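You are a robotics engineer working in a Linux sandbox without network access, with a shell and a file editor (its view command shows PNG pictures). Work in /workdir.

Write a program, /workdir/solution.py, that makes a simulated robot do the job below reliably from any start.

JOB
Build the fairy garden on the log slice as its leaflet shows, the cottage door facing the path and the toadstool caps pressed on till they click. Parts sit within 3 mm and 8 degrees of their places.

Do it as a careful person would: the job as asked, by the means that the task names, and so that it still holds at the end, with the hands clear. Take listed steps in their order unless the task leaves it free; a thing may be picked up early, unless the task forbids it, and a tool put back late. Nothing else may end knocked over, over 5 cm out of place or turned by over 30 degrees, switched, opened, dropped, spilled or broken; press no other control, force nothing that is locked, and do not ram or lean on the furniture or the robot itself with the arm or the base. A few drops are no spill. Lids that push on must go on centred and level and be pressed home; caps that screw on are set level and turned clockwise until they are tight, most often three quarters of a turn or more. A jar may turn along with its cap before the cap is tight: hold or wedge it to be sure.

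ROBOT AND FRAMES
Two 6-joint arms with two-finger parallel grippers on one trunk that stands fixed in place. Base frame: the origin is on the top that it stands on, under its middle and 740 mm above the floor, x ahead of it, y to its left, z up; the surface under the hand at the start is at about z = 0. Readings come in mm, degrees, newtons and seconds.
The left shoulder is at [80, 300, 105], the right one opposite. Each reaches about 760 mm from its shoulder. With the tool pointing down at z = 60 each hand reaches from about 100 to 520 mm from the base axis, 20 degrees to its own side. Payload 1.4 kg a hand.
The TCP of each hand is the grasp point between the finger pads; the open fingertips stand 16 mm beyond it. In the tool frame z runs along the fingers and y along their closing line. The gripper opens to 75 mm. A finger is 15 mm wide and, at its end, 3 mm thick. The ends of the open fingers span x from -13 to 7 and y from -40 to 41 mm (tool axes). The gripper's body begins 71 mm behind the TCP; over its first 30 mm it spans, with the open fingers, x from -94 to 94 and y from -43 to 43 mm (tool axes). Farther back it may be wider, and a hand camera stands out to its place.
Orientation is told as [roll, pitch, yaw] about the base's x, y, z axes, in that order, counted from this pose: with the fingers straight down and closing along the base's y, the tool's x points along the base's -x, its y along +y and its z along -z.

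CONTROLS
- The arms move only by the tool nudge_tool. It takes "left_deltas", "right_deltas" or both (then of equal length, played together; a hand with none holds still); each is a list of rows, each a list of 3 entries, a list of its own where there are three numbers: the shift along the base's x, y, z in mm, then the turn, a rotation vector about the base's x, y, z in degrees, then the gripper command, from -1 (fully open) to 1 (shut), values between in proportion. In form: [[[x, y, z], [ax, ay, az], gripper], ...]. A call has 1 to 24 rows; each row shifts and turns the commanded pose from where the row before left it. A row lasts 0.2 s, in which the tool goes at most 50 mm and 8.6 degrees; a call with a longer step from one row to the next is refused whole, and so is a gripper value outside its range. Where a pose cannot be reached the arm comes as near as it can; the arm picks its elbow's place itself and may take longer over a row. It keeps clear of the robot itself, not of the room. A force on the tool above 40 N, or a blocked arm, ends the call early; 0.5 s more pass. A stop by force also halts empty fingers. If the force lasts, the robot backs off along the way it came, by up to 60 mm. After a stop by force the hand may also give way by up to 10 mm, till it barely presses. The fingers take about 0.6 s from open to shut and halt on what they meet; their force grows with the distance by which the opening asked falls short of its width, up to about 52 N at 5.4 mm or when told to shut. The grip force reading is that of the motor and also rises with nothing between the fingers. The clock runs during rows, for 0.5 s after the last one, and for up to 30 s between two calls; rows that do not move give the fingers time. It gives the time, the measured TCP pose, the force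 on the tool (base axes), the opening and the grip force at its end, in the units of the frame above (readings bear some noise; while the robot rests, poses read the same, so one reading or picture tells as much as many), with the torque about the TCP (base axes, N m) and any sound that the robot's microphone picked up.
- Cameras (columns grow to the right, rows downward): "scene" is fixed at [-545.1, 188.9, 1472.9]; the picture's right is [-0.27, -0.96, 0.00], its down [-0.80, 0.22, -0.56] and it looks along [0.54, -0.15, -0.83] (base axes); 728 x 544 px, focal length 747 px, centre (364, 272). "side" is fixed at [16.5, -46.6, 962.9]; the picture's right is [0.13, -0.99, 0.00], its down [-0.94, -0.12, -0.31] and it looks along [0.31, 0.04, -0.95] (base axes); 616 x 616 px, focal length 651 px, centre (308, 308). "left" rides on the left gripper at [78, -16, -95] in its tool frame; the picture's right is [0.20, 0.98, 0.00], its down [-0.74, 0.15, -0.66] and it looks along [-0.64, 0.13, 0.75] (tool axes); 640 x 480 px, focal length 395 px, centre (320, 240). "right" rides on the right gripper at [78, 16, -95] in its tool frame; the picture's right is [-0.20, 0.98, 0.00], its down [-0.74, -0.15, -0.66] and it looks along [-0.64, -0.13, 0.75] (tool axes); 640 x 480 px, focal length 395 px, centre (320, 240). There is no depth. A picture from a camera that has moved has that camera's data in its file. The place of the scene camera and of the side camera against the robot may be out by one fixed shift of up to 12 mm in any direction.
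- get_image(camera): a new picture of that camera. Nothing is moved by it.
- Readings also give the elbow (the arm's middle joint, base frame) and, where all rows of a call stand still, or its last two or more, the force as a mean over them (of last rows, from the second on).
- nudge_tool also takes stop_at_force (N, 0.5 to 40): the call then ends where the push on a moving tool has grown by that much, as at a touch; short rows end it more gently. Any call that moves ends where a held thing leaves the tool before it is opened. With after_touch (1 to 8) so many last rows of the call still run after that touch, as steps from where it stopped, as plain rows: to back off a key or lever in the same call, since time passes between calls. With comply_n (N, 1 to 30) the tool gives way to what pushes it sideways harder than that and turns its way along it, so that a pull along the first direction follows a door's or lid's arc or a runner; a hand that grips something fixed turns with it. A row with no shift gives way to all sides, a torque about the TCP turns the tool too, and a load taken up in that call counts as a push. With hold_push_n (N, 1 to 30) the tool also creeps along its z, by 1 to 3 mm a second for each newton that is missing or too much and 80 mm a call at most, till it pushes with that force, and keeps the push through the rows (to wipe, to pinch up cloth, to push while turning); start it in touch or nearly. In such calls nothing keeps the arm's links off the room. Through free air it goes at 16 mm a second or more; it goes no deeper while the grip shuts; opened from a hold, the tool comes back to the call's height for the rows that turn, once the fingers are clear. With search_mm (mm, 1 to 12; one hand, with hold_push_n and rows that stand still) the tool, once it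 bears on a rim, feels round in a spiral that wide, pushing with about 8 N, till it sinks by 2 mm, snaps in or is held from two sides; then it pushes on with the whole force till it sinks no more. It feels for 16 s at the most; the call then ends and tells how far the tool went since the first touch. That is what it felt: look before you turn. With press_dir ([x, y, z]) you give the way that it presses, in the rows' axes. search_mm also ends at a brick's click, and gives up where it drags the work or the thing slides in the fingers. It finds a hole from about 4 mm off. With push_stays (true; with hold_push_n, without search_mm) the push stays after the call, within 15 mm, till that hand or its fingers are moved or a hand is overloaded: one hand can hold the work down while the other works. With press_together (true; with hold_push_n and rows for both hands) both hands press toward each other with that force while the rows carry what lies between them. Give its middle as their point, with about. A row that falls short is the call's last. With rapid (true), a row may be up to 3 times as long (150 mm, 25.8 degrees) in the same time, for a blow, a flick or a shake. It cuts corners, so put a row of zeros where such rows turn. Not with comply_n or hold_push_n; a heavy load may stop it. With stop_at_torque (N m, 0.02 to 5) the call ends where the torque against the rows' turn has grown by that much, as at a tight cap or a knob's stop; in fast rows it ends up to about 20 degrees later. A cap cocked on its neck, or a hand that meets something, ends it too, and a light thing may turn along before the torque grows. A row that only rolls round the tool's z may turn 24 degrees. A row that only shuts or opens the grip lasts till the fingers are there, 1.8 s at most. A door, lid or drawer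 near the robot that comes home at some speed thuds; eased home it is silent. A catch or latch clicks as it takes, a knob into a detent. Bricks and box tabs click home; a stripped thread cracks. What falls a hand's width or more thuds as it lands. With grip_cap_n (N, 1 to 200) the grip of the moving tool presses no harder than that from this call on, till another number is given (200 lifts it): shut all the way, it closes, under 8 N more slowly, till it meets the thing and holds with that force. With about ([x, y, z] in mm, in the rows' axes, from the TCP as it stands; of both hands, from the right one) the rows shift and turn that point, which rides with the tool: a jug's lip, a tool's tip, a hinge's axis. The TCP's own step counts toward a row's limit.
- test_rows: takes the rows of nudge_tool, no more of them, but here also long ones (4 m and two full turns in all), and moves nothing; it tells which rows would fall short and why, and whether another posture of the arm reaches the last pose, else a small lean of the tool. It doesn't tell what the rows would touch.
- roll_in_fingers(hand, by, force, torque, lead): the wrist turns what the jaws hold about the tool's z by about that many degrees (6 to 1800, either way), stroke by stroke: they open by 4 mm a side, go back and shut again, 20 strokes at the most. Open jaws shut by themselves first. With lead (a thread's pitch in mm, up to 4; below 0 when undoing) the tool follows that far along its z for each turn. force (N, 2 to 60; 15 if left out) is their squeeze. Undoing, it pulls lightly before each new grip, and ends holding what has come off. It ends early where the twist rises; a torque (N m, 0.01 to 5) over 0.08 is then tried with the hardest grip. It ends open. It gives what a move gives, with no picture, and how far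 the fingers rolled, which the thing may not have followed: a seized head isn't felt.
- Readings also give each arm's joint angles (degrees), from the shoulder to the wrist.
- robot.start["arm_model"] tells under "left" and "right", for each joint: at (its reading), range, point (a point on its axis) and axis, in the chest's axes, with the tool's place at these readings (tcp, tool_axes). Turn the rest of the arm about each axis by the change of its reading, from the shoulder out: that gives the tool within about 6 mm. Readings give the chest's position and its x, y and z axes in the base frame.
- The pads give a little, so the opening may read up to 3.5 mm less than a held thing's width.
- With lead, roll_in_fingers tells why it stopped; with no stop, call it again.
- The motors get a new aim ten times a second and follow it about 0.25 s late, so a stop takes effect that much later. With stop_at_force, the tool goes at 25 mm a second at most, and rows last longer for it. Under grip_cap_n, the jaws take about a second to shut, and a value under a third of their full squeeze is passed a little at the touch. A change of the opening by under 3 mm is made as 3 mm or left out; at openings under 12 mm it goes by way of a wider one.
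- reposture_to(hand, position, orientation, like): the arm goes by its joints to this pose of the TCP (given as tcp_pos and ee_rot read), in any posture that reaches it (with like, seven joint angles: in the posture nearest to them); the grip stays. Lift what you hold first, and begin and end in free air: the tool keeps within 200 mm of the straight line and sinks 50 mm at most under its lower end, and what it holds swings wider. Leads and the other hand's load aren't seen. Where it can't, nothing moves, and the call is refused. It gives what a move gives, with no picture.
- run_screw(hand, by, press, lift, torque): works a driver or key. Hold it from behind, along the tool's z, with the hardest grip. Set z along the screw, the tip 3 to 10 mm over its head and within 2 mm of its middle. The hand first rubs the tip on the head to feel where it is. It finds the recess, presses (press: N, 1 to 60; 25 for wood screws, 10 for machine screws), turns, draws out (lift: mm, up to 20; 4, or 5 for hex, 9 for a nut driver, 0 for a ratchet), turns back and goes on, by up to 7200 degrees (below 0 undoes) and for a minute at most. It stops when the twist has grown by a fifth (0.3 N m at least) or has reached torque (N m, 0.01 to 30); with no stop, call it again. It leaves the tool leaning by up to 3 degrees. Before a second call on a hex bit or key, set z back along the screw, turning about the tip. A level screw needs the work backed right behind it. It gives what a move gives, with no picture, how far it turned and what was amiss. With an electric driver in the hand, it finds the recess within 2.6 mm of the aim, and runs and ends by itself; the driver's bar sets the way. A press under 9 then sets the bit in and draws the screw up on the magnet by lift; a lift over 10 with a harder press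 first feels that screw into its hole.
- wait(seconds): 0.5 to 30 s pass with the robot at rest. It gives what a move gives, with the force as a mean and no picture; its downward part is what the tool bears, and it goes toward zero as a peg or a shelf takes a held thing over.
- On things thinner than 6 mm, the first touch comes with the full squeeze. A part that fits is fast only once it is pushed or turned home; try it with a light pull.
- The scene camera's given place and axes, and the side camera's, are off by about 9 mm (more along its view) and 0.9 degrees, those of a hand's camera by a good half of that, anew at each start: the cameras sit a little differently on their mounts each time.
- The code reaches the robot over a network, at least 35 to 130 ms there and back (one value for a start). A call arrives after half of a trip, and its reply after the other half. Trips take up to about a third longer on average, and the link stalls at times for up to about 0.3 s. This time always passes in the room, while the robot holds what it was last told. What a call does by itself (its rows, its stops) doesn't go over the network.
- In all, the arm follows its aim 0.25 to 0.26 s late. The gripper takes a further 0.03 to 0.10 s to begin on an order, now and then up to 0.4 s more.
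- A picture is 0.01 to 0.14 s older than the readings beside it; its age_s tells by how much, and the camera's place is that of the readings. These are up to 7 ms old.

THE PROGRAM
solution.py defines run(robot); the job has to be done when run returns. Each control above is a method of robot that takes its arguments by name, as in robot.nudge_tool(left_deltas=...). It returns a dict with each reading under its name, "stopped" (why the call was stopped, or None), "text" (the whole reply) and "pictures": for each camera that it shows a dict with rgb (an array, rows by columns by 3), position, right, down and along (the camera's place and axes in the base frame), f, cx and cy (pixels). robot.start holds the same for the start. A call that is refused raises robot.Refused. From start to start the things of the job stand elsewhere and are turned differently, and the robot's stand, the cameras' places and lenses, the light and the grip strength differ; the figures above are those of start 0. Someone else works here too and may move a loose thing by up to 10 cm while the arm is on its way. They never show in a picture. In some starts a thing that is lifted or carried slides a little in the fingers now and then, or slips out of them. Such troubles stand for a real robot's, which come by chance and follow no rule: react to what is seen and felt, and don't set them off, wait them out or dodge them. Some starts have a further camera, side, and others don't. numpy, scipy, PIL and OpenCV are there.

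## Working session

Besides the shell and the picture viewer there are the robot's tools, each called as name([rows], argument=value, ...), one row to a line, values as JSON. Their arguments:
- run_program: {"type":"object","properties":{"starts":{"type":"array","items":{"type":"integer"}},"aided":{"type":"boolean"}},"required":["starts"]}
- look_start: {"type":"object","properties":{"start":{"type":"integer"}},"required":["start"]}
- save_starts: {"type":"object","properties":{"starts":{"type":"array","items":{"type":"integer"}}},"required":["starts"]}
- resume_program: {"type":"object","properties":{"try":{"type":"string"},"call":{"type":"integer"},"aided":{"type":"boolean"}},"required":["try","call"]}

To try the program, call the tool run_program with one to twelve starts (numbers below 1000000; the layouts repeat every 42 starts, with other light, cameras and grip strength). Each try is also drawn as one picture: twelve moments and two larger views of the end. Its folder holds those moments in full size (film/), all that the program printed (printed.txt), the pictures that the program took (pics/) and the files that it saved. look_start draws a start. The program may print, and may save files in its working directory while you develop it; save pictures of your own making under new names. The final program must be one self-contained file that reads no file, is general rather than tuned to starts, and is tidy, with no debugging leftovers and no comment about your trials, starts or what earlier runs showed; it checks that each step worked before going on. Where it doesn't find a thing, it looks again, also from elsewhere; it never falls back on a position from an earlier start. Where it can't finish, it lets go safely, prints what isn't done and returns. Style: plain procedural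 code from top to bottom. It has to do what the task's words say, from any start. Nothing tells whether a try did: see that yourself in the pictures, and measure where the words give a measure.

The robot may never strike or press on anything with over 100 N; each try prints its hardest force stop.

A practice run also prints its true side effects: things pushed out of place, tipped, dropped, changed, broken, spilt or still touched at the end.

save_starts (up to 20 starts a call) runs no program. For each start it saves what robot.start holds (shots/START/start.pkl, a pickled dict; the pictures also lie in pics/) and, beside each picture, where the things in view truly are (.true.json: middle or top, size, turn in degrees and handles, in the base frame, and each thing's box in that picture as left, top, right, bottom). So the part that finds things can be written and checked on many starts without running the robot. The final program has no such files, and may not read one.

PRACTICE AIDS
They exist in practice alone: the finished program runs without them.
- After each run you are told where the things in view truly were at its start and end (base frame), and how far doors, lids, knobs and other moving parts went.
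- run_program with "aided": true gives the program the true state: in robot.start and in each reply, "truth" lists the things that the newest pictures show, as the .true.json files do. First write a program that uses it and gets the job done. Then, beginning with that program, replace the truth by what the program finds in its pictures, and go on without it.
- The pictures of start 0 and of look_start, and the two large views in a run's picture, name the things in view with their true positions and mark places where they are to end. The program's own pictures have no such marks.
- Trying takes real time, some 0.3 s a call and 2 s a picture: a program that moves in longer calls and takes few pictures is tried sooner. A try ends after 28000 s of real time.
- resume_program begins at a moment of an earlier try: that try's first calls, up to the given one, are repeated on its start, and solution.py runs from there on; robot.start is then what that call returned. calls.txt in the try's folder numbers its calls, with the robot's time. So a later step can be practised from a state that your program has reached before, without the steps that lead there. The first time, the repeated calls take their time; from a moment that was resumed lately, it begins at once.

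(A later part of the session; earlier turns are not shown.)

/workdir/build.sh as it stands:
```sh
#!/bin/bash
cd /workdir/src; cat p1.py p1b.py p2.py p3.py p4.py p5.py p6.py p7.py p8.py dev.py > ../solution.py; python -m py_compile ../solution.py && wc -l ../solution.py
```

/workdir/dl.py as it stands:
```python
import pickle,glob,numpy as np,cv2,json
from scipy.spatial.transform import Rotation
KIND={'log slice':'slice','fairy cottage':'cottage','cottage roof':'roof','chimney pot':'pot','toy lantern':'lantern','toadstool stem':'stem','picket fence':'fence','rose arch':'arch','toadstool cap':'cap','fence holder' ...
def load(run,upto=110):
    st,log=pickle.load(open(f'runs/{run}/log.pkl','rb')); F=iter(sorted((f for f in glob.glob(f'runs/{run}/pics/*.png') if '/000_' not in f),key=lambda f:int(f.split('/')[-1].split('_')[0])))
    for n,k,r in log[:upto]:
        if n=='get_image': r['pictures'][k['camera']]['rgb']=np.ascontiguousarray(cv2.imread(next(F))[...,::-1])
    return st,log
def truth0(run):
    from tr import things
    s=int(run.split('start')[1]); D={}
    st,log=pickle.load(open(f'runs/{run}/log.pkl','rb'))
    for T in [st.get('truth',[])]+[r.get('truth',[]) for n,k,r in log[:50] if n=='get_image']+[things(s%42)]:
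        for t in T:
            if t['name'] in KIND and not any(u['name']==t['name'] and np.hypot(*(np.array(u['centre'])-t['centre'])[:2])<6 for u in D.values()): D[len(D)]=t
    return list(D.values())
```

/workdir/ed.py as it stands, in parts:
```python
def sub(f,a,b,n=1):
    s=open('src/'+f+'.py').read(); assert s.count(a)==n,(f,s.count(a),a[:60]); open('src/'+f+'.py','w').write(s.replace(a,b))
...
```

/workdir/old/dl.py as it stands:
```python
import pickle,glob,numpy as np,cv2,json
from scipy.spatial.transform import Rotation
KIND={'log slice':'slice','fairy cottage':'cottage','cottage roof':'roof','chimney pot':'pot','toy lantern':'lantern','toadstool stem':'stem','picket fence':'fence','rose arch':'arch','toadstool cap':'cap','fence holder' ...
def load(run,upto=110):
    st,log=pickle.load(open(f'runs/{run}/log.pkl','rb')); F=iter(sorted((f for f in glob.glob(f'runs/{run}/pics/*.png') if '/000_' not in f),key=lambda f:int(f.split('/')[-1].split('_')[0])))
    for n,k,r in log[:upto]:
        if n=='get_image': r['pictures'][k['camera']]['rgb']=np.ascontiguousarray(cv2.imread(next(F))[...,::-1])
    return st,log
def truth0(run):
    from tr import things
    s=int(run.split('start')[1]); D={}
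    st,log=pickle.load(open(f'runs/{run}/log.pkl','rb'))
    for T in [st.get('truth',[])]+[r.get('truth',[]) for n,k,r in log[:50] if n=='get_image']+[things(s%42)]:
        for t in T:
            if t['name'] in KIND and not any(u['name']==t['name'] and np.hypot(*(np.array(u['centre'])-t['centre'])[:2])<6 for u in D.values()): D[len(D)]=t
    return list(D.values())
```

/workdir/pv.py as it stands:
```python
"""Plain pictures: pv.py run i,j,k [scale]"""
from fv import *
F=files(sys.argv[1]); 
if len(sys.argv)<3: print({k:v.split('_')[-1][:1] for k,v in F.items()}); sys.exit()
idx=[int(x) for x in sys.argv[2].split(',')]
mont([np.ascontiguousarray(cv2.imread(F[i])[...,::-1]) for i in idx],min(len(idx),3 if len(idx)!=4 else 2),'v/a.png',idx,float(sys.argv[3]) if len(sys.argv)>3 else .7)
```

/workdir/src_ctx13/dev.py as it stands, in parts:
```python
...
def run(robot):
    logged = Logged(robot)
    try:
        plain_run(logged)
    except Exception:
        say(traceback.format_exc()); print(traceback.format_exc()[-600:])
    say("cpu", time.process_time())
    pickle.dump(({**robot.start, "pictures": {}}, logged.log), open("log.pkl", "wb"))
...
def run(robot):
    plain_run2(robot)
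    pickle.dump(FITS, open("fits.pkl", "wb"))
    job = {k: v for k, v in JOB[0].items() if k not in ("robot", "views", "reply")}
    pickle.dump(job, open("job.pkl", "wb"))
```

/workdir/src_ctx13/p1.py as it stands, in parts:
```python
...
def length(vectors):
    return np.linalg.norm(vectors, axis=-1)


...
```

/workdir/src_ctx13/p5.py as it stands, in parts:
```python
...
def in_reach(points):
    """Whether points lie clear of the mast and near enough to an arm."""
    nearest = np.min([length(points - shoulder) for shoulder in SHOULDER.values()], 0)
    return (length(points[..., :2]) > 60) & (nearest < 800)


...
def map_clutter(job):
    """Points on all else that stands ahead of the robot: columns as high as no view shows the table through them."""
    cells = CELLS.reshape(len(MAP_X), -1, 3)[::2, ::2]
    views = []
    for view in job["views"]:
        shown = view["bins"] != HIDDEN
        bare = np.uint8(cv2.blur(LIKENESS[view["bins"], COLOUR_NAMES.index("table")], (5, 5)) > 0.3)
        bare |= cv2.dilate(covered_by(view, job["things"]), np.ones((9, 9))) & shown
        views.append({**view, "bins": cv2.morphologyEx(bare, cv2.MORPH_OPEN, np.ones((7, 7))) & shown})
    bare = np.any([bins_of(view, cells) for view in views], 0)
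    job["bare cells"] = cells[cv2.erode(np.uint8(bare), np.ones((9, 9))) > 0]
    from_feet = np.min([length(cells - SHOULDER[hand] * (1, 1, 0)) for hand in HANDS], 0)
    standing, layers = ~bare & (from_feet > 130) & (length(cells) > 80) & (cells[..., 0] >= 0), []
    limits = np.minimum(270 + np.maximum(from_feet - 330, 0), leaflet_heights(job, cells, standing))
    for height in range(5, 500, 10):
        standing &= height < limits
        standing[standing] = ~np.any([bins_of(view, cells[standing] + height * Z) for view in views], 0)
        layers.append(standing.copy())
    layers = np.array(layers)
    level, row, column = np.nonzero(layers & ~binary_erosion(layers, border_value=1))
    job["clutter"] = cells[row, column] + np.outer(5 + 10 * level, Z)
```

```bash
cd /workdir && grep -n "^8[2-5][0-9] " runs/031_start210017/say.txt | grep -v "choose\|confirm\|holder \[" | cut -c1-260; sed -n 838,850p runs/031_start210017/calls.txt | cut -c1-250; cat src/p6.py
```

```text
598:821 1176s lantern [(-0.01, 340.0, 174.0)]
599:821 1176s lantern [(0.21, 355.0, 72.0), (0.2, 659.0, 520.0), (0.16, 299.0, 200.0), (0.16, 398.0, 39.0), (0.15, 421.0, -172.0), (0.14, -58.0, -531.0)]
610:824 1176s travel right [[-29.0, -31.0, 90.0, 75.0, 93.0, 0.0], [-116.0, -18.0, 77.0, 79.0, 96.0, -87.0], [-113.0, 7.0, 93.0, 75.0, 109.0, -84.0]]
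622:830 1198s travel right [[-136.0, 5.0, 93.0, 82.0, 85.0, -7.0]]
633:836 1209s travel right [[-141.0, -21.0, 84.0, 78.0, 88.0, -10.0], [-40.0, -30.0, 89.0, 72.0, 97.0, 50.0], [-26.0, -13.0, 97.0, 73.0, 120.0, 58.0]]
644:841 1227s lantern [(-0.01, 340.0, 174.0)]
645:841 1227s lantern [(0.23, 356.0, 71.0), (0.23, -192.0, -832.0), (0.19, 659.0, 520.0), (0.16, 429.0, -105.0), (0.16, 397.0, 41.0), (0.15, 318.0, 244.0)]
646:844 1227s travel right [[-57.0, -20.0, 85.0, 74.0, 106.0, 64.0], [-125.0, -15.0, 74.0, 57.0, 79.0, 102.0], [-126.0, 8.0, 98.0, 34.0, 77.0, 93.0]]
647:847 1249s SETBACK a move of the right hand ended early: stopped in row 11 (right hand): the force on the tool passed its limit at 40 N (the readings are from after the stop); the commanded pose is now the measured one
648:849 1249s travel right [[-120.0, -6.0, 72.0, 43.0, 84.0, 95.0], [-20.0, -35.0, 95.0, 80.0, 90.0, 0.0]]
649:853 1261s travel left [[9.0, -17.0, 111.0, 74.0, 70.0, 98.0]]
650:857 1267s travel left [[73.0, -10.0, 110.0, 81.0, 123.0, -93.0]]
838 1223.7 s nudge_tool
839 1225.7 s nudge_tool
840 1226.9 s wait
841 1227.0 s get_image
842 1238.8 s test_rows
843 1238.9 s test_rows
844 1239.0 s test_rows
845 1241.5 s nudge_tool
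846 1246.1 s nudge_tool
847 1248.8 s nudge_tool
848 1249.5 s test_rows
849 1249.6 s test_rows
850 1252.0 s nudge_tool


# ---------------------------------------------------------------- moving

PARK = np.array([-20, -35, 95, 80, 90, 0.0])
JOINT_LEVERS = np.array([7, 7, 6, 4.5, 3.5, 2])
FOOT_ZONES = ((54, 116, 57), (57, 57, 140))
SPHERE = np.unique(unit(grid(*[(-3, -1, 1, 3)] * 3)).round(6), axis=0)


def nudge(job, hand, steps, exact=True):
    """Plays steps of the tool, each a turn and a shift in the base's axes."""
    grip = float(np.clip(1 - job["asked opening"][hand] / 37.5, -1, 1))
    rows = [[step[3:].tolist(), step[:3].tolist(), grip] for step in np.asarray(steps, float)]
    try:
        reply = job["robot"].nudge_tool(**{hand + "_deltas": rows})
    except job["robot"].Refused as refusal:
        raise Setback(f"a move was refused: {refusal}")
    take_in(job, reply)
    if reply["stopped"] or exact and any("out of reach" in key for key in reply):
        raise Setback(f"a move of the {hand} hand ended early: {reply['stopped'] or 'out of reach'}")


def set_opening(job, hand, opening):
    job["asked opening"][hand] = opening
    nudge(job, hand, np.zeros((4, 6)), exact=False)


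def steps_through(hand, joints):
    tools = read_tool(hand, joints)
    return np.c_[twist(tools[1:] @ inverse(tools[:-1]))[:, :3], np.diff(tools[:, :3, 3], axis=0)]


def eased(rows):
    """The shares of a way that are covered after each row, starting and ending gently."""
    return (1 - np.cos(np.linspace(0, np.pi, int(rows) + 3))) / 2


def glide(job, hand, goal):
    """Moves along a straight line of the joints. A joint may truly be at its end a few degrees before it reads so."""
    start = joints_now(job, hand)
    steps = steps_through(hand, np.linspace(start, goal, 31))
    rows = 48 * max(length(steps[:, :3]).max() / 8.2, length(steps[:, 3:]).max() / 45)
    legs = int(rows / 22) + 1
    for leg in range(legs):
        line = start + np.outer((leg + eased(rows / legs)) / legs, goal - start)
        nudge(job, hand, steps_through(hand, line), exact=False)
        if length((read_tool(hand, line[-1]) - read_tool(hand, joints_now(job, hand)))[:3, 3]) > 50:
            raise Setback(f"the {hand} hand didn't get where it was sent")


def move_tool(job, hand, tool):
    """Moves the tool slowly along a short, straight line."""
    goal = joints_for(hand, tool, job["errors"][hand])
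    if joint_room(goal) < 0:
        raise Setback(f"a pose is out of the {hand} arm's reach")
    path = np.array([joints_now(job, hand), goal])
    robot_allows(job, hand, path, True)
    step = steps_through(hand, path)[0]
    nudge(job, hand, np.outer(np.diff(eased(length(step * (3, 3, 3, 1, 1, 1)) / 7)), step))


def shell_of(balls):
    return (balls[:, None, :3] + balls[:, None, 3:] * SPHERE).reshape(-1, 3)


def obstacles_for(job, but=None):
    """A tree of points on everything that stands on the table."""
    skins = [carry(thing["pose"], SHAPES[thing["kind"]]["skin"]) for thing in job["things"] if thing is not but]
    return cKDTree(np.concatenate([shell_of(MAST_BALLS[:9]), job["clutter"], *skins]), balanced_tree=False)


@functools.cache
def rest_of_robot(hand):
    """A tree of points on the mast and on the other arm, parked."""
    centres, radii = arm_balls(OTHER[hand], PARK, NO_ERRORS, hand_balls(OTHER[hand], 75)[::2])
    return cKDTree(shell_of(np.concatenate([np.c_[centres, radii][:-2], MAST_BALLS])))


def gaps_to(tree, centres, radii):
    """How far balls stay from the points of a tree, up to 45 mm."""
    gaps = np.empty(centres.shape[:-1])
    for chosen in (radii < 15, radii >= 15):
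        farthest = 45 + radii[chosen].max(initial=0)
        gaps[..., chosen] = tree.query(centres[..., chosen, :], distance_upper_bound=farthest)[0]
    return np.minimum(gaps - radii, 45)


def gaps_between(centres, radii, count, links):
    """How far the first so many of an arm's balls, those in the hand, stay from those of its own links."""
    distances = length(centres[..., :count, None, :] - centres[..., None, links, :])
    return (distances - radii[links]).min(-1) - radii[:count]


def gaps_to_robot(job, hand, joints, in_hand):
    """How far the arm's balls stay from the arm itself, and from where the robot won't let them go by its readings."""
    count, (centres, radii) = len(in_hand), arm_balls(hand, joints, NO_ERRORS, in_hand)
    own = [gaps_between(*arm_balls(hand, joints, job["errors"][hand], in_hand), count, slice(-9, None)) + 2]
    radii[:count] -= 6 * (in_hand[:, 0] > 60)
    x, y, z = np.moveaxis(abs(centres[..., :count, :]) - SHOULDER["left"] * (0, 1, 0), -1, 0)
    own += [np.maximum(np.hypot(centres[..., :count, 0] - SHOULDER["left"][0], y * depth / width) - depth, z - top)
            - radii[:count] for depth, width, top in FOOT_ZONES]
    gaps = gaps_to(rest_of_robot(hand), centres, radii)
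    gaps[..., :count] = np.min([gaps[..., :count], gaps_between(centres, radii, count, slice(-9, -3)), *own], 0)
    for posture, lack in job["refused"][hand]:
        gaps -= lack * np.exp(-(length(joints - posture)[..., None] / 25) ** 2)
    return gaps


def gaps_to_things(job, hand, joints, in_hand, obstacles):
    """The arm's balls, and how far each surely stays from the table and the obstacles."""
    centres, radii = arm_balls(hand, joints, job["errors"][hand], in_hand)
    doubts = np.append(0.03 * np.hypot(in_hand[:, 0], in_hand[:, 2] - FINGERTIP), np.full(len(radii) - len(in_hand), 8))
    return centres, radii, np.minimum(centres[..., 2] + 2 - radii, gaps_to(obstacles, centres, radii)) - doubts


def gaps_of(job, hand, joints, in_hand, obstacles):
    """The centres of the arm's balls, and how far each stays from everything."""
    centres, _, gaps = gaps_to_things(job, hand, joints, in_hand, obstacles)
    return centres[..., :-3, :], np.minimum(gaps, gaps_to_robot(job, hand, joints, in_hand))[..., :-3]


def balls_in_hand(job, hand):
    """The balls of the hand as it is now, with those of its load."""
    balls = hand_balls(hand, opening_now(job, hand))
    if job["load"] and job["load"]["hand"] == hand:
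        skin = SHAPES[job["load"]["kind"]]["skin"]
        points = carry(job["load"]["pose"], skin[::len(skin) // 40])
        balls = np.concatenate([balls, np.c_[points, np.full(len(points), 4)]])
    return balls


def robot_allows(job, hand, path, to_goal):
    """Asks the robot whether it can follow this path of the joints without meeting itself.

    Only rows of some length can fall short. A goal that it refuses is remembered as having too little room."""
    counts = np.clip(length(np.diff(path, axis=0) * JOINT_LEVERS) // 30, 1, 24 // (len(path) - 1)).astype(int)
    joints = [path[:1]] + [np.linspace(*leg, count + 1)[1:] for *leg, count in zip(path, path[1:], counts)]
    rows = [[step[3:].tolist(), step[:3].tolist(), -1] for step in steps_through(hand, np.concatenate(joints))]
    try:
        text = job["robot"].test_rows(**{hand + "_deltas": rows})["text"]
    except job["robot"].Refused:
        return False
    if "fall short" in text: say("veto", hand, path, text)
    if to_goal and "would meet" in text and f" {len(rows)} (row" in text:
        room = gaps_to_robot(job, hand, path[-1], hand_balls(hand, opening_now(job, hand)))[:-3].min()
        job["refused"][hand].append((path[-1], max(room + 8, 3)))
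        raise NoWay(f"the {hand} arm would meet the robot itself")
    return "fall short" not in text or "at its end" in text


def way_points(job, hand, ends):
    """Postures that a path may pass through: the two ends, raised and folded versions of them, and mixtures."""
    raised = solve_joints(hand, shifted(np.outer((25, 55, 100), Z))[:, None] @ read_tool(hand, ends)).reshape(-1, 6)
    folded = np.where([0, 1, 1, 1, 1, 0], PARK, ends)
    stops = np.concatenate([ends, raised, np.linspace(ends, folded, 5)[1:].reshape(-1, 6)])
    stops = stops[np.append([True, True], joint_room(stops[2:]) > 3)]
    pairs = stops[job["random"].integers(len(stops), size=(2, 60))]
    mixed = pairs[0] + job["random"].random((60, 6)) * (pairs[1] - pairs[0]) + job["random"].normal(0, 6, (60, 6))
    return np.concatenate([stops, mixed[joint_room(mixed) > 3]])


def find_path(job, hand, goal, clearance):
    """The shortest path through way points that keeps so many mm clear, or at least gains room from its ends on."""
    obstacles, in_hand = obstacles_for(job), balls_in_hand(job, hand)
    stops = way_points(job, hand, np.array([joints_now(job, hand), goal]))
    end_centres, end_gaps = gaps_of(job, hand, stops[:2], in_hand, obstacles)

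    def free(joints):
        centres, gaps = gaps_of(job, hand, joints, in_hand, obstacles)
        needed = (end_gaps[:, None] - 2 + clearance / 130 * length(centres - end_centres[:, None])).min(0)
        floor = min(end_centres[..., 2].min() - 3, 80)
        return (gaps > np.minimum(needed, clearance)).all(1) & (centres[..., 2].min(1) > floor)

    @functools.cache
    def leg_free(first, second):
        line = np.linspace(stops[first], stops[second], int(spans[first, second] / 12) + 4)
        return free(line[2::4]).all() and free(line).all()

    stops = stops[free(stops)]
    spans = length((stops[:, None] - stops) * JOINT_LEVERS)
    costs = spans + 250
    for _ in range(200):
        before = dijkstra(costs, indices=0, return_predecessors=True)[1]
        route = [1]
        while route[0] > 0:
            route.insert(0, before[route[0]])
        if route[0] < 0:
            return None
        legs = list(zip(route, route[1:]))
        blocked = next((leg for leg in legs if not leg_free(*leg)), None) or next(
            (leg for end, leg in enumerate(legs, 2) if not robot_allows(job, hand, stops[route[:end]], leg[1] == 1)),
            None)
        if not blocked:
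            return stops[route[1:]]
        costs[blocked] = costs[blocked[::-1]] = np.inf
    return None


def travel(job, hand, goal):
    """Takes an arm round all obstacles to a posture, after parking the other arm."""
    for arm, posture in ((OTHER[hand], PARK), (hand, goal)):
        if abs(joints_now(job, arm) - posture).max() > (8 if arm != hand else 0.5):
            paths = (find_path(job, arm, posture, clearance) for clearance in (20, 14, 9, 5))
            path = next((path for path in paths if path is not None), None)
            if path is None:
                job["shunned"][arm].append(posture)
                raise NoWay(f"the {arm} arm found no free way")
            say("travel", arm, path.round())
            for stop in path:
                glide(job, arm, stop)


def viewpoints(job, hand, point, distance, side, scatter):
    """Postures in which a hand's camera shows a point, each after its cost. Scatter lets it lie off the middle."""
    yaws, rolls, pitches = job["random"].uniform((-180, -40, -45), (180, 40, 45), (1500, 3)).T
    ways = unit((0, -0.29, 1) + job["random"].uniform(-scatter, scatter, (1500, 3)) * (1, 0.4, 0))
    spots = carry(CAMERA_MOUNT[hand], ways * distance * job["random"].uniform(0.85, 1.25, (1500, 1)))
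    tools = frame(np.outer(yaws, Z), point) @ turned(X, rolls) @ turned(Y, pitches) @ DOWN @ shifted(-spots)
    joints = joints_for(hand, tools, job["errors"][hand])
    able = joint_room(joints) > 6
    joints, eyes = joints[able], (tools[able] @ CAMERA_MOUNT[hand])[:, :3, 3]
    earlier = np.array([PARK] + [view["joints"] for view in job["views"] if view["hand"] == hand])
    costs = angle_between(eyes - point, side) / 25 + length((joints - joints_now(job, hand)) * JOINT_LEVERS) / 500
    costs += 4 * np.exp(-length((joints[:, None] - earlier) * JOINT_LEVERS).min(1) / 200) + 5 * scatter
    order, obstacles = np.argsort(costs)[:150], obstacles_for(job)
    joints, eyes, costs = joints[order], eyes[order], costs[order]
    sight_lines = point + unit(eyes - point) * np.linspace(60, 0.8 * distance, 8)[:, None, None]
    for tree, margin in ((obstacles, 12), (rest_of_robot(hand), 30)):
        costs += 3 * (tree.query(sight_lines, distance_upper_bound=margin)[0] < margin).any(0)
    centres, radii = arm_balls(hand, joints, job["errors"][hand], np.zeros((0, 4)))
    costs += 4 * (length(sight_lines[:, :, None] - centres) < radii + 8).any((0, 2))
    free = gaps_of(job, hand, joints, balls_in_hand(job, hand), obstacles)[1].min(1) > 21
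    return [(cost, hand, posture) for cost, posture in zip(costs[free], joints[free])]


def look_at(job, hands, point, distance, side=Z):
    """Takes a view of a point from a new posture, at about this distance and from about this side, if it can."""
    options = [option for hand in hands for farther, scatter in ((1, 0), (1.1, 0.4), (1.5, 0.55))
               for option in viewpoints(job, hand, point, farther * distance, side, scatter)]
    for _, hand, joints in sorted(options, key=lambda option: option[0])[:6]:
        with contextlib.suppress(NoWay):
            travel(job, hand, joints)
            look(job, hand)
            return


# ---------------------------------------------------------------- choosing grasps

# The grips of each kind: height on its axis, turn of the closing line, width, how far the fingertips go beyond that
# point, and the cost of a grip that is less sure.
GRIPS = {"cottage": [(height, turn * Z, width, bite, cost) for turn, width in ((0, 44), (90, 50), (180, 44), (270, 50))
                     for height, bite, cost in ((49, 12, 0), (54, 3, 1.5))],
         "roof": [(23, 0 * Z, 54.6, 12, 0), (12, 90 * Z, 66.8, 6.5, 1), (29, 0 * Z, 54.6, 3, 1.5)],
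         "pot": [(28, 0 * Z, 16.5, 12, 0), (31, 0 * Z, 17, 3, 1.5)],
         "stem": [(30, 0 * Z, 16, 12, 0), (35, 0 * Z, 15, 3, 1.5), (18, 0 * Z, 16.5, 12, 2),
                  (23.5, 90 * X, 47, 12, 2), (23.5, -90 * X, 47, 12, 2)],
         "cap": [(6.5, 0 * Z, 32, 4.5, 0)], "lantern": [(68, 0 * Z, 15.5, 12, 0)],
         "fence": [(33, 90 * Z, 52, 12, 0), (36, 0 * Z, 6.8, 12, 0)],
         "arch": [(53, 90 * Z, 52, 12, 0), (76, 0 * Z, 10, 7, 0)]}
FINGERTIP = 16
HOVER = 42


def turns_of(kind, pose):
    """The poses in which a thing looks the same as in this one."""
    return pose @ turned(Z, np.arange(0, 360, KINDS[kind][1]))


def best_tool(job, hand, tools, opening, width, obstacles, slack=0):
    """The best of these tool poses to come down to and to leave upward again, after its cost.

    The fingers need room both at the opening and shut to the width, lest they catch a second thing."""
    tools = tools[(tools[:, 2, 2] < -0.35) & (abs(tools[:, 2, 1]) < (0.45 if opening else 1))]
    joints = joints_for(hand, shifted(np.outer((0, 14, HOVER), Z))[:, None] @ tools, job["errors"][hand])
    room = joint_room(joints).min(0)
    able = (room > 2) & (np.ptp(joints, axis=0).max(1) < 35)
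    if not able.any():
        return np.inf, None
    tools, joints, in_hand = tools[able], joints[:, able], hand_balls(hand, opening)
    _, radii, gaps = gaps_to_things(job, hand, joints, in_hand, obstacles)
    gaps, radii = gaps.min(0)[:, :-3], radii[:-3].clip(max=25)
    shut = hand_balls(hand, width)[:2 * len(FINGER_BALLS)]
    gaps[:, :len(shut)] = np.minimum(gaps[:, :len(shut)], gaps_to(obstacles, carry(tools, shut[:, :3]), shut[:, 3]) - 1)
    own_gaps = gaps_to_robot(job, hand, joints, in_hand)[..., :-3].min((0, 2))
    costs = np.exp(1 - gaps / (0.7 + radii / 6)) @ radii / 12 + 5 * np.exp(-own_gaps / 5)
    costs += 2 * np.exp(-room[able] / 8) + (tools[:, 2, 1] / (0.3 if opening else 0.6)) ** 2
    costs[(gaps.min(1) < -slack) | (own_gaps < -4 - slack)] = np.inf
    sight_lines = carry(tools, np.linspace((3, 0, 16), CAMERA_MOUNT[hand][:3, 3], 12))
    costs += 2 * (obstacles.query(sight_lines[:, 2:], distance_upper_bound=6)[0] < 6).any(1)
    for shunned in job["shunned"][hand]:
        costs += 5 * np.exp(-length(joints[0] - shunned) / 20)
    return costs.min(), tools[costs.argmin()]


def holds_for(kind, poses):
    """Tool poses in a thing's frame that come from above at all these poses of it, the cheapest first.

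    In a tight spot the fingers may meet a thing askew; it then rights itself between them as they shut."""
    holds = []
    for height, turn, width, deepest, doubt in GRIPS[kind]:
        grip = frame(turn, height * Z)
        leaning = grip @ turned(Y, np.arange(-180, 180, 3.0) if turn[0] == 0 else [0]) @ DOWN
        costs, bites = np.full(len(leaning), 1.0 * doubt), np.full(len(leaning), 1.0 * deepest)
        for pose in poses:
            tools = turns_of(kind, pose)[:, None] @ leaning
            tools = tools[tools[..., 2, 2].argmin(0), range(len(leaning))]
            leans = np.degrees(np.arctan2(-tools[:, 2, 0], -tools[:, 2, 2]))
            costs += np.where((abs(leans) < 67) & (abs(tools[:, 2, 1]) < 0.2), ((leans - 7) / 35) ** 2, np.inf)
            above = tools[:, 2, 3] - carry(pose, SHAPES[kind]["corners"])[:, 2].min()
            bites = np.minimum(bites, (above - 0.8 - 7 * abs(tools[:, 2, 0])) / np.maximum(-tools[:, 2, 2], 0.1))
        for skew in (0, -11, 11, -22, 22) if kind in ("cottage", "pot", "stem") and turn[0] == 0 else (0,):
            holds += [{"cost": cost + (deepest - bite) / 8 + abs(skew) ** 0.3, "width": width,
                       "hold": hold @ shifted((bite - FINGERTIP) * Z), "skew": grip @ turned(X, skew) @ inverse(grip),
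                       "opening": min(width + 8 + deepest / 2 + abs(skew) / 7, 75)}
                      for cost, bite, hold in list(zip(costs, bites, leaning))[::2 if skew else 1] if cost < np.inf]
    return sorted(holds, key=lambda hold: hold["cost"])


def plan_grasp(job, thing, start, goal, known, ceiling=np.inf):
    """The cheapest grasp with which one hand could take a thing from start to goal; none unless under the ceiling."""
    kind, best, obstacles = thing["kind"], {"cost": ceiling}, obstacles_for(job, thing)
    for hold in holds_for(kind, (start, goal)):
        for hand in HANDS:
            cost, tools = hold["cost"], []
            for pose, tool in ((start, hold["skew"] @ hold["hold"]), (goal, hold["hold"])):
                if cost < best["cost"] - 0.3:
                    key = hand, (pose @ tool).tobytes(), hold["opening"]
                    if key not in known:
                        options = turns_of(kind, pose) @ tool
                        known[key] = best_tool(job, hand, options, hold["opening"], hold["width"], obstacles)
                    cost, tools = cost + known[key][0], tools + [known[key][1]]
            if len(tools) == 2 and cost < best["cost"]:
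                best = {**hold, "cost": cost, "hand": hand, "tool": tools[0], "goal": goal}
    return best


def free_spots(job, thing, goal, count):
    """Bare places on the table with room around them, handy for the arms that are nearest to the thing and goal."""
    cells = job["bare cells"]
    room = obstacles_for(job, thing).query(cells + 20 * Z, distance_upper_bound=130)[0]
    costs = np.where(room > 55, job["random"].normal(0, 15, len(cells)) - 2 * np.minimum(room, 130), np.inf)
    for pose in (thing["pose"], goal):
        shoulder = min(SHOULDER.values(), key=lambda shoulder: length(shoulder - pose[:3, 3]))
        costs += np.maximum(abs(length((cells - shoulder)[:, :2]) - 330), 50)
    for _ in range(count):
        spot = cells[costs.argmin()]
        costs[length(cells - spot) < 110] = np.inf
        yield spot


def stops_for(job, thing, goal):
    """Poses in which a thing can be set down to be gripped anew: on the table, or in a free slot of its holder."""
    kind, start = thing["kind"], thing["pose"]
    slots = [place_on(holder, *slot) for holder in things_of(job, "fence holder")
             for slot in SOCKETS["fence holder"].get(kind, [])]
    stops = [slot for slot in slots if vacant(job, kind, slot)]
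    for spot in free_spots(job, thing, goal, 3):
        rests = rest_poses(kind, spot, 45)
        stops += [rest for rest in rests if rest[2, 2] > 0.99 and start[2, 2] > -0.5] or rests
        stops += [rest for rest in rests if start[2, 2] < 0.9 and abs(rest[2, 2]) < 0.2
                  and abs(rest[2, :3] @ start[2, :3]) > 0.9]
    return stops


def plan_move(job, thing, goal, most_stops=2):
    """A grasp that takes a thing to the goal or, where that is awkward, to a stop from which it goes better."""
    known, useful = {}, []
    best = plan_grasp(job, thing, thing["pose"], goal, known)
    total = best["cost"] - 3
    for stop in stops_for(job, thing, goal) if total > 1.5 else []:
        second = plan_grasp(job, thing, stop, goal, known, total - 1)
        if "hand" in second:
            useful.append({**second, "start": stop})
            first = plan_grasp(job, thing, thing["pose"], stop, known, total - second["cost"])
            if "hand" in first:
                best, total = first, first["cost"] + second["cost"] - 1
    for second in sorted(useful, key=lambda grasp: grasp["cost"])[:3] if most_stops > 1 else []:
        if "hand" not in best:
            best = plan_move(job, thing, second["start"], most_stops - 1)
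    return best


def tools_behind(thing, heading, height):
    """Poses of the shut fingers at all leans, with their tips at this height and just short of a thing."""
    leans, turns, backs = grid(range(-20, 65, 4), (90, -90), range(10, 70, 2)).T
    tips = frame(np.outer(leans, Y), height * Z - np.outer(backs, X)) @ turned(Z, turns) @ DOWN
    tools = frame(heading * Z, middle_of(thing) * (1, 1, 0)) @ tips @ shifted(-FINGERTIP * Z)
    tools, finger = tools.reshape(-1, 30, 4, 4), hand_balls("left", 0)[:2 * len(FINGER_BALLS)]
    skin = cKDTree(carry(thing["pose"], SHAPES[thing["kind"]]["skin"]))
    clear = gaps_to(skin, carry(tools, finger[:, :3]), finger[:, 3]).min(-1) > 6 - height / 2.5
    return tools[range(len(tools)), clear.argmax(1)][clear.any(1)]


def plan_shove(job, thing):
    """A hand, a pose of its shut fingers behind a thing and a stroke that pushes the thing to a handier place.

    Far out, the fingers lie too flat to get down behind it, and they rake it in by its top."""
    middle, obstacles = middle_of(thing) * (1, 1, 0), obstacles_for(job, thing)
    skin, options = carry(thing["pose"], SHAPES[thing["kind"]]["skin"][::5]), []
    for heading, way, share in grid(range(0, 360, 6), (40, 80), (0.3, 0.55, 0.8)):
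        stroke = way * turned(Z, heading)[:3, 0] - 5 * (share - 0.3) * Z
        gaps = obstacles.query(skin + np.linspace(0 * stroke, stroke, 9)[:, None], distance_upper_bound=50)[0].min(1)
        if gaps.min() >= min(gaps[0] - 1, 10) and length(job["bare cells"] - middle - stroke).min() < 30:
            costs = {hand: abs(length((middle + stroke - SHOULDER[hand])[:2]) - 330) / 4 for hand in HANDS}
            hand, height = min(costs, key=costs.get), max(4, share * min(skin[:, 2].max(), 19))
            options.append((costs[hand] - min(gaps[-1], 50) / 10 + 10 * share, hand, heading, height, stroke))
    best, plan = np.inf, None
    for cost, hand, heading, height, stroke in sorted(options, key=lambda option: option[0])[:150]:
        tools = tools_behind(thing, heading, height) if cost < best else []
        effort, tool = best_tool(job, hand, tools, 0, 0, obstacles) if len(tools) else (np.inf, None)
        for part in (0.5, 1) if cost + effort < best else ():
            effort += best_tool(job, hand, shifted([part * stroke]) @ tool, 0, 0, obstacles)[0]
        if cost + effort < best:
            best, plan = cost + effort, (hand, tool, stroke)
    if not plan:
        raise Setback(f"the {thing['kind']} can neither be gripped nor pushed where it is")
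    return plan
```

```bash
cd /workdir && cat > t51.py <<'EOF'
from off2 import *
st,log=load('031_start210017')
for i in range(843,851):
    n,k,r=log[i-1]
    if 'right_tcp_pos' in r: print(i,n,r['right_tcp_pos'],r['right_ee_rot'],r['right_contact_force'],r.get('right_joint angles'),r.get('right_elbow'),r['text'][:150] if r['stopped'] else '')
for i in range(len(log)):
    n,k,r=log[i]
    if n=='get_image' and 820<i<842: print(i+1,k)
EOF
python3 t51.py; python3 fv.py 2>/dev/null; python3 pv.py 031_start210017 | tr ',' '\n' | tail -32 | tr '\n' ' '; cp runs/031_start210017/pics/000_scene.png v/a.png; grep -n "side eff\|hardest\|pushed\|touch" runs/031_start210017/*.txt | head
```

```text
845 nudge_tool [202.5, -532.5, 311.6] [34.5, -28.4, -135.3] [0.9, -0.4, 1.6] [-57.1, -20.5, 0.0, 86.0, 73.3, 105.6, 63.3] [20.9, -238.9, 352.0] 
846 nudge_tool [-76.4, -622.5, 445.0] [63.6, 15.2, 149.1] [1.5, -0.2, 0.2] [-124.7, -14.9, 0.0, 74.1, 56.7, 79.8, 102.0] [87.0, -261.1, 360.0] 
847 nudge_tool [-138.3, -707.1, 257.5] [46.3, 12.0, 150.1] [0.5, -0.1, 0.7] [-126.1, 2.5, 0.0, 91.3, 40.0, 77.3, 94.4] [41.1, -326.1, 369.0] time_s: 1248.8
left_tcp_pos: [222.3, 358.6, 285.0]
left_ee_rot: [0.1, -40.0, 19.9]
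left_contact_force: [0.3, 0.4, -1.2]
left_torque: [0.01, -0.01, 0.0
850 nudge_tool [-95.4, -693.4, 444.6] [70.4, 6.5, 154.0] [0.6, 0.4, -1.7] [-119.8, -5.6, 0.0, 72.3, 42.8, 84.3, 94.8] [63.1, -295.0, 367.9] 
829 {'camera': 'right'}
833 {'camera': 'right'}
841 {'camera': 'right'}
 1665: 'r'  1674: 'l'  1677: 'l'  1680: 'l'  1683: 'l'  1686: 'l'  1690: 'l'  1693: 'l'  1696: 'l'  1699: 'l'  1702: 'l'  1706: 'l'  1712: 'r'  1715: 'r'  1718: 'r'  1721: 'r'  1724: 'r'  1727: 'r'  1730: 'r'  1733: 'r'  1736: 'r'  1740: 'r'  1744: 'r'  1751: 'r'  1759: 'l'  1764: 'l'  1771: 'l'  1776: 'l'  1784: 'r'  1791: 'r'  1802: 'l'  1815: 'r'} 
```

View /workdir/v/a.png

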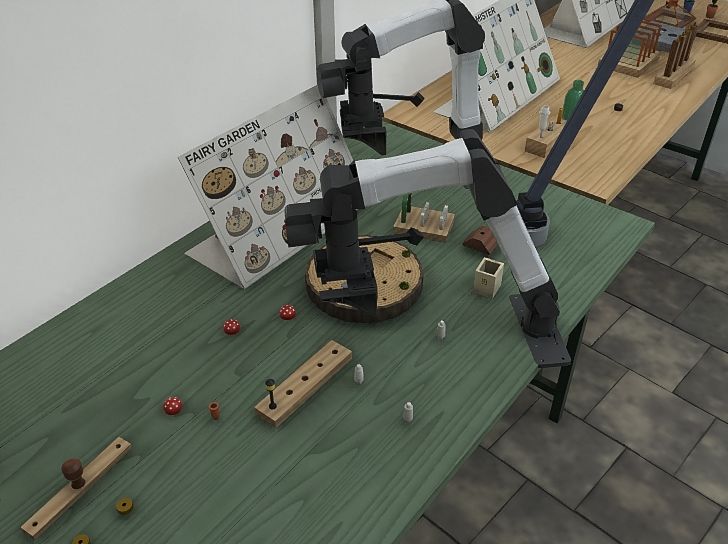

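```bash
cd /workdir && python3 pv.py 031_start210017 829,833,841 0.75; cat runs/031_start210017/printed.txt | tail -20 | cut -c1-200; ls runs/031_start210017 runs/031_start210017/film
```

```text
Setback: the cottage isn't where it was
Setback: a move of the right hand ended early: stopped in row 11 (right hand): the force on the tool passed its limit at 40 N (the readings are from after the stop); the commanded pose is now the meas
Setback: a lantern wasn't found
Setback: a lantern wasn't found
Setback: a lantern wasn't found
Setback: a lantern wasn't found
Setback: a lantern wasn't found
Not done: lantern, fence, fence, arch
runs/031_start210017:
calls.txt
film
film.png
fits.pkl
job.pkl
log.pkl
pics
printed.txt
say.txt
solution.py

runs/031_start210017/film:
00_0s.png
01_51s.png
02_164s.png
03_269s.png
04_425s.png
05_806s.png
06_993s.png
07_1363s.png
08_1683s.png
09_2076s.png
10_2834s.png
11_3076s.png
```

View /workdir/v/a.png

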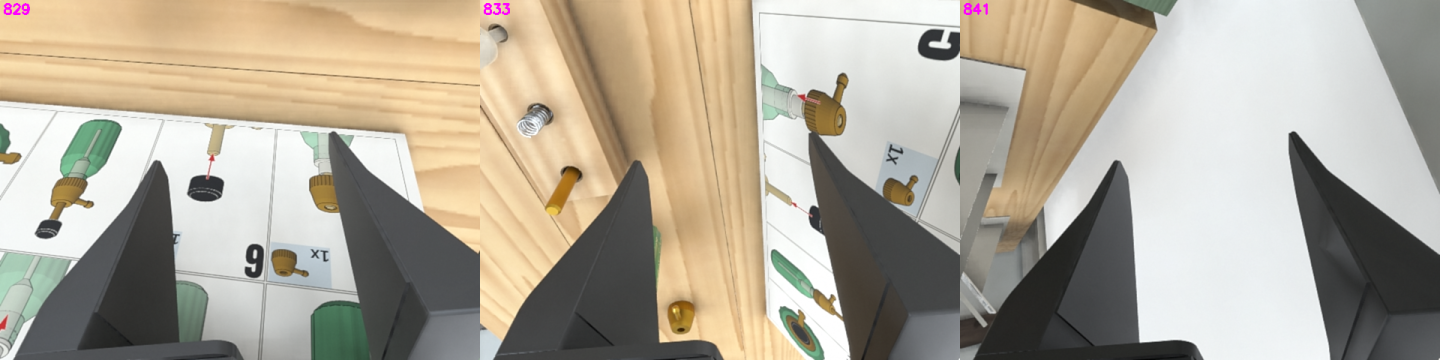

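```bash
cd /workdir && cat > t52.py <<'EOF'
from off2 import *
runs={}
for d in sorted(glob.glob('runs/0[123]*_start*')):
    if os.path.exists(d+'/log.pkl'): runs[int(d.split('start')[1])%42]=d[5:]
P=[]
for L in range(42):
    for u in truth0(runs[L]):
        c=u['centre']; P.append(c)
        if c[0]<90 or abs(c[1])>600: print(L,u['name'],c)
P=np.array(P); print(P.min(0),P.max(0))
EOF
python3 t52.py; cat t33.py; cat t34.py
```

```text
0 toy lantern [37.0, 93.0, 49.0]
0 toadstool stem [-10.0, -94.0, 24.0]
1 fairy cottage [-7.0, -138.0, 30.0]
1 cottage roof [29.0, 148.0, 19.0]
3 cottage roof [100.0, -620.0, 19.0]
4 fairy cottage [41.0, -123.0, 30.0]
9 toadstool cap [41.0, 122.0, 10.0]
12 fairy cottage [13.0, -163.0, 30.0]
12 toadstool stem [69.0, 136.0, 24.0]
14 cottage roof [46.0, 141.0, 19.0]
16 fairy cottage [85.0, 90.0, 30.0]
19 toadstool cap [57.0, 163.0, 10.0]
21 cottage roof [83.0, 122.0, 19.0]
21 chimney pot [300.0, 650.0, 17.0]
21 toadstool stem [70.0, 616.0, 24.0]
21 toadstool stem [252.0, 686.0, 24.0]
25 toadstool stem [77.0, 85.0, 24.0]
31 cottage roof [401.0, -606.0, 19.0]
32 fairy cottage [199.0, -660.0, 30.0]
32 toadstool stem [89.0, 63.0, 24.0]
35 toadstool cap [65.0, 109.0, 10.0]
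35 toadstool cap [15.0, 417.0, 10.0]
39 fairy cottage [72.0, -152.0, 30.0]
41 toy lantern [37.0, 93.0, 49.0]
41 toadstool stem [-65.0, -55.0, 24.0]
[ -65. -660.    8.] [764. 686.  50.]
"""Builds survey jobs for all layouts: t33.py part"""
import off2; from off2 import *
off2.VERB=False
runs={}
for d in sorted(glob.glob('runs/02[1268]_start*')+glob.glob('runs/027_start8*')+glob.glob('runs/019_start*')+glob.glob('runs/018_start*')): runs[int(d.split('start')[1])%42]=d[5:]
for s in sorted(runs)[int(sys.argv[1])::2]:
    run=runs[s]; job=survey_job(run)
    for k in [*COUNTS,'slice']: search(job,k)
    map_clutter(job); print(s,run,[x for x in compare(job,run) if 'holder' not in x and 'dyaw -179' not in x and 'dyaw 179' not in x],[k for k in COUNTS if lacking(job,k)],flush=True)
    job['robot']=None; job['views']=[]; pickle.dump(job,open(f'v/lay{s}.pkl','wb'))
"""Plans whole builds offline: t34.py srcdir layouts"""
import os,sys,time,pickle
os.environ['OPENBLAS_NUM_THREADS']='1'
for f in('p1','p1b','p2','p3','p4','p5','p6','p7','p8'): exec(compile(open(f'{sys.argv[1]}/{f}.py').read(),f,'exec'))
cv2.setNumThreads(1); say=lambda *a:0
for s in eval(sys.argv[2]):
    job=pickle.load(open(f'v/lay{s}.pkl','rb')); job["pressed seats"]=set(); t0=time.process_time(); out=[]
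    for kind,seats in SEATS.items():
        for seat in seats:
            for n in range(4):
                goal,things=place_on(things_of(job,'slice')[0],*seat),loose_things(job,kind)
                if not things: break
                thing=min(things,key=lambda t:len(things)>1 and plan_grasp(job,t,t['pose'],goal,{},5)['cost']); g=plan_move(job,thing,goal)
                if 'hand' not in g:
                    try: h,tool,stroke=plan_shove(job,thing); thing['pose']=shifted(.8*stroke*(1,1,0))@thing['pose']; out.append(kind[:3]+':SHOVE')
                    except Setback: out.append(kind[:3]+':STUCK'); break
                    continue
                out.append('%s%s%.1f'%(kind[:3],':' if g['goal'] is goal else '>',g['cost'])); thing['pose']=g['goal']
                if g['goal'] is goal: job['pressed seats']=job.get('pressed seats',set())|{seat}; break
    print(s,'%.0fs'%(time.process_time()-t0),' '.join(out),flush=True)
```

```bash
cd /workdir && cat > e12.py <<'EOF'
from ed import *
sub('p5','''    """Whether points lie clear of the mast and near enough to an arm."""''','''    """Whether points lie clear of the mast, near enough to an arm and not far behind the robot."""''')
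sub('p5','''    return (length(points[..., :2]) > 60) & (nearest < 800)''','''    return (length(points[..., :2]) > 60) & (nearest < 800) & (points[..., 0] > -150)''')
sub('p5','''all else that stands ahead of the robot: columns as high as no view shows the table through them."""''','''all else that stands ahead of the robot or beside it: columns as high as no view shows the table
    through them."""''')
sub('p5','''    standing, layers = ~bare & (from_feet > 130) & (length(cells) > 80) & (cells[..., 0] >= 0), []
''','''    behind = (cells[..., 0] < 0) & (abs(cells[..., 1]) < 520)
    standing, layers = ~bare & (from_feet > 130) & (length(cells) > 80) & ~behind, []
''')
EOF
python3 e12.py; python3 - <<'EOF'
import re
s=open('/workdir/src/p5.py').read()
s=s.replace('''    """Points on all else that stands ahead of the robot or beside it: columns as high as no view shows the table
    through them."""''','''    """Points on all else that stands round the robot: columns as high as no view shows the table through them."""''')
open('/workdir/src/p5.py','w').write(s)
EOF
mkdir -p v/old && cp v/lay*.pkl v/old/; (python3 t34.py src_ctx13 'range(42)' > v/plan_before.log 2>&1 &); sleep 1; python3 - <<'EOF'
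import time,subprocess
while subprocess.run('pgrep -f t34.py',shell=True,capture_output=True).stdout.count(b'\n')>1: time.sleep(3)
EOF
wc -l v/plan_before.log
```

```text
0 v/plan_before.log
```

```bash
cd /workdir && sleep 200; wc -l v/plan_before.log; pgrep -af t34
```

```text
16 v/plan_before.log
```

```bash
cd /workdir && ./build.sh && python3 -c "import solution" && echo ok
```

```text
2026 ../solution.py
ok
```

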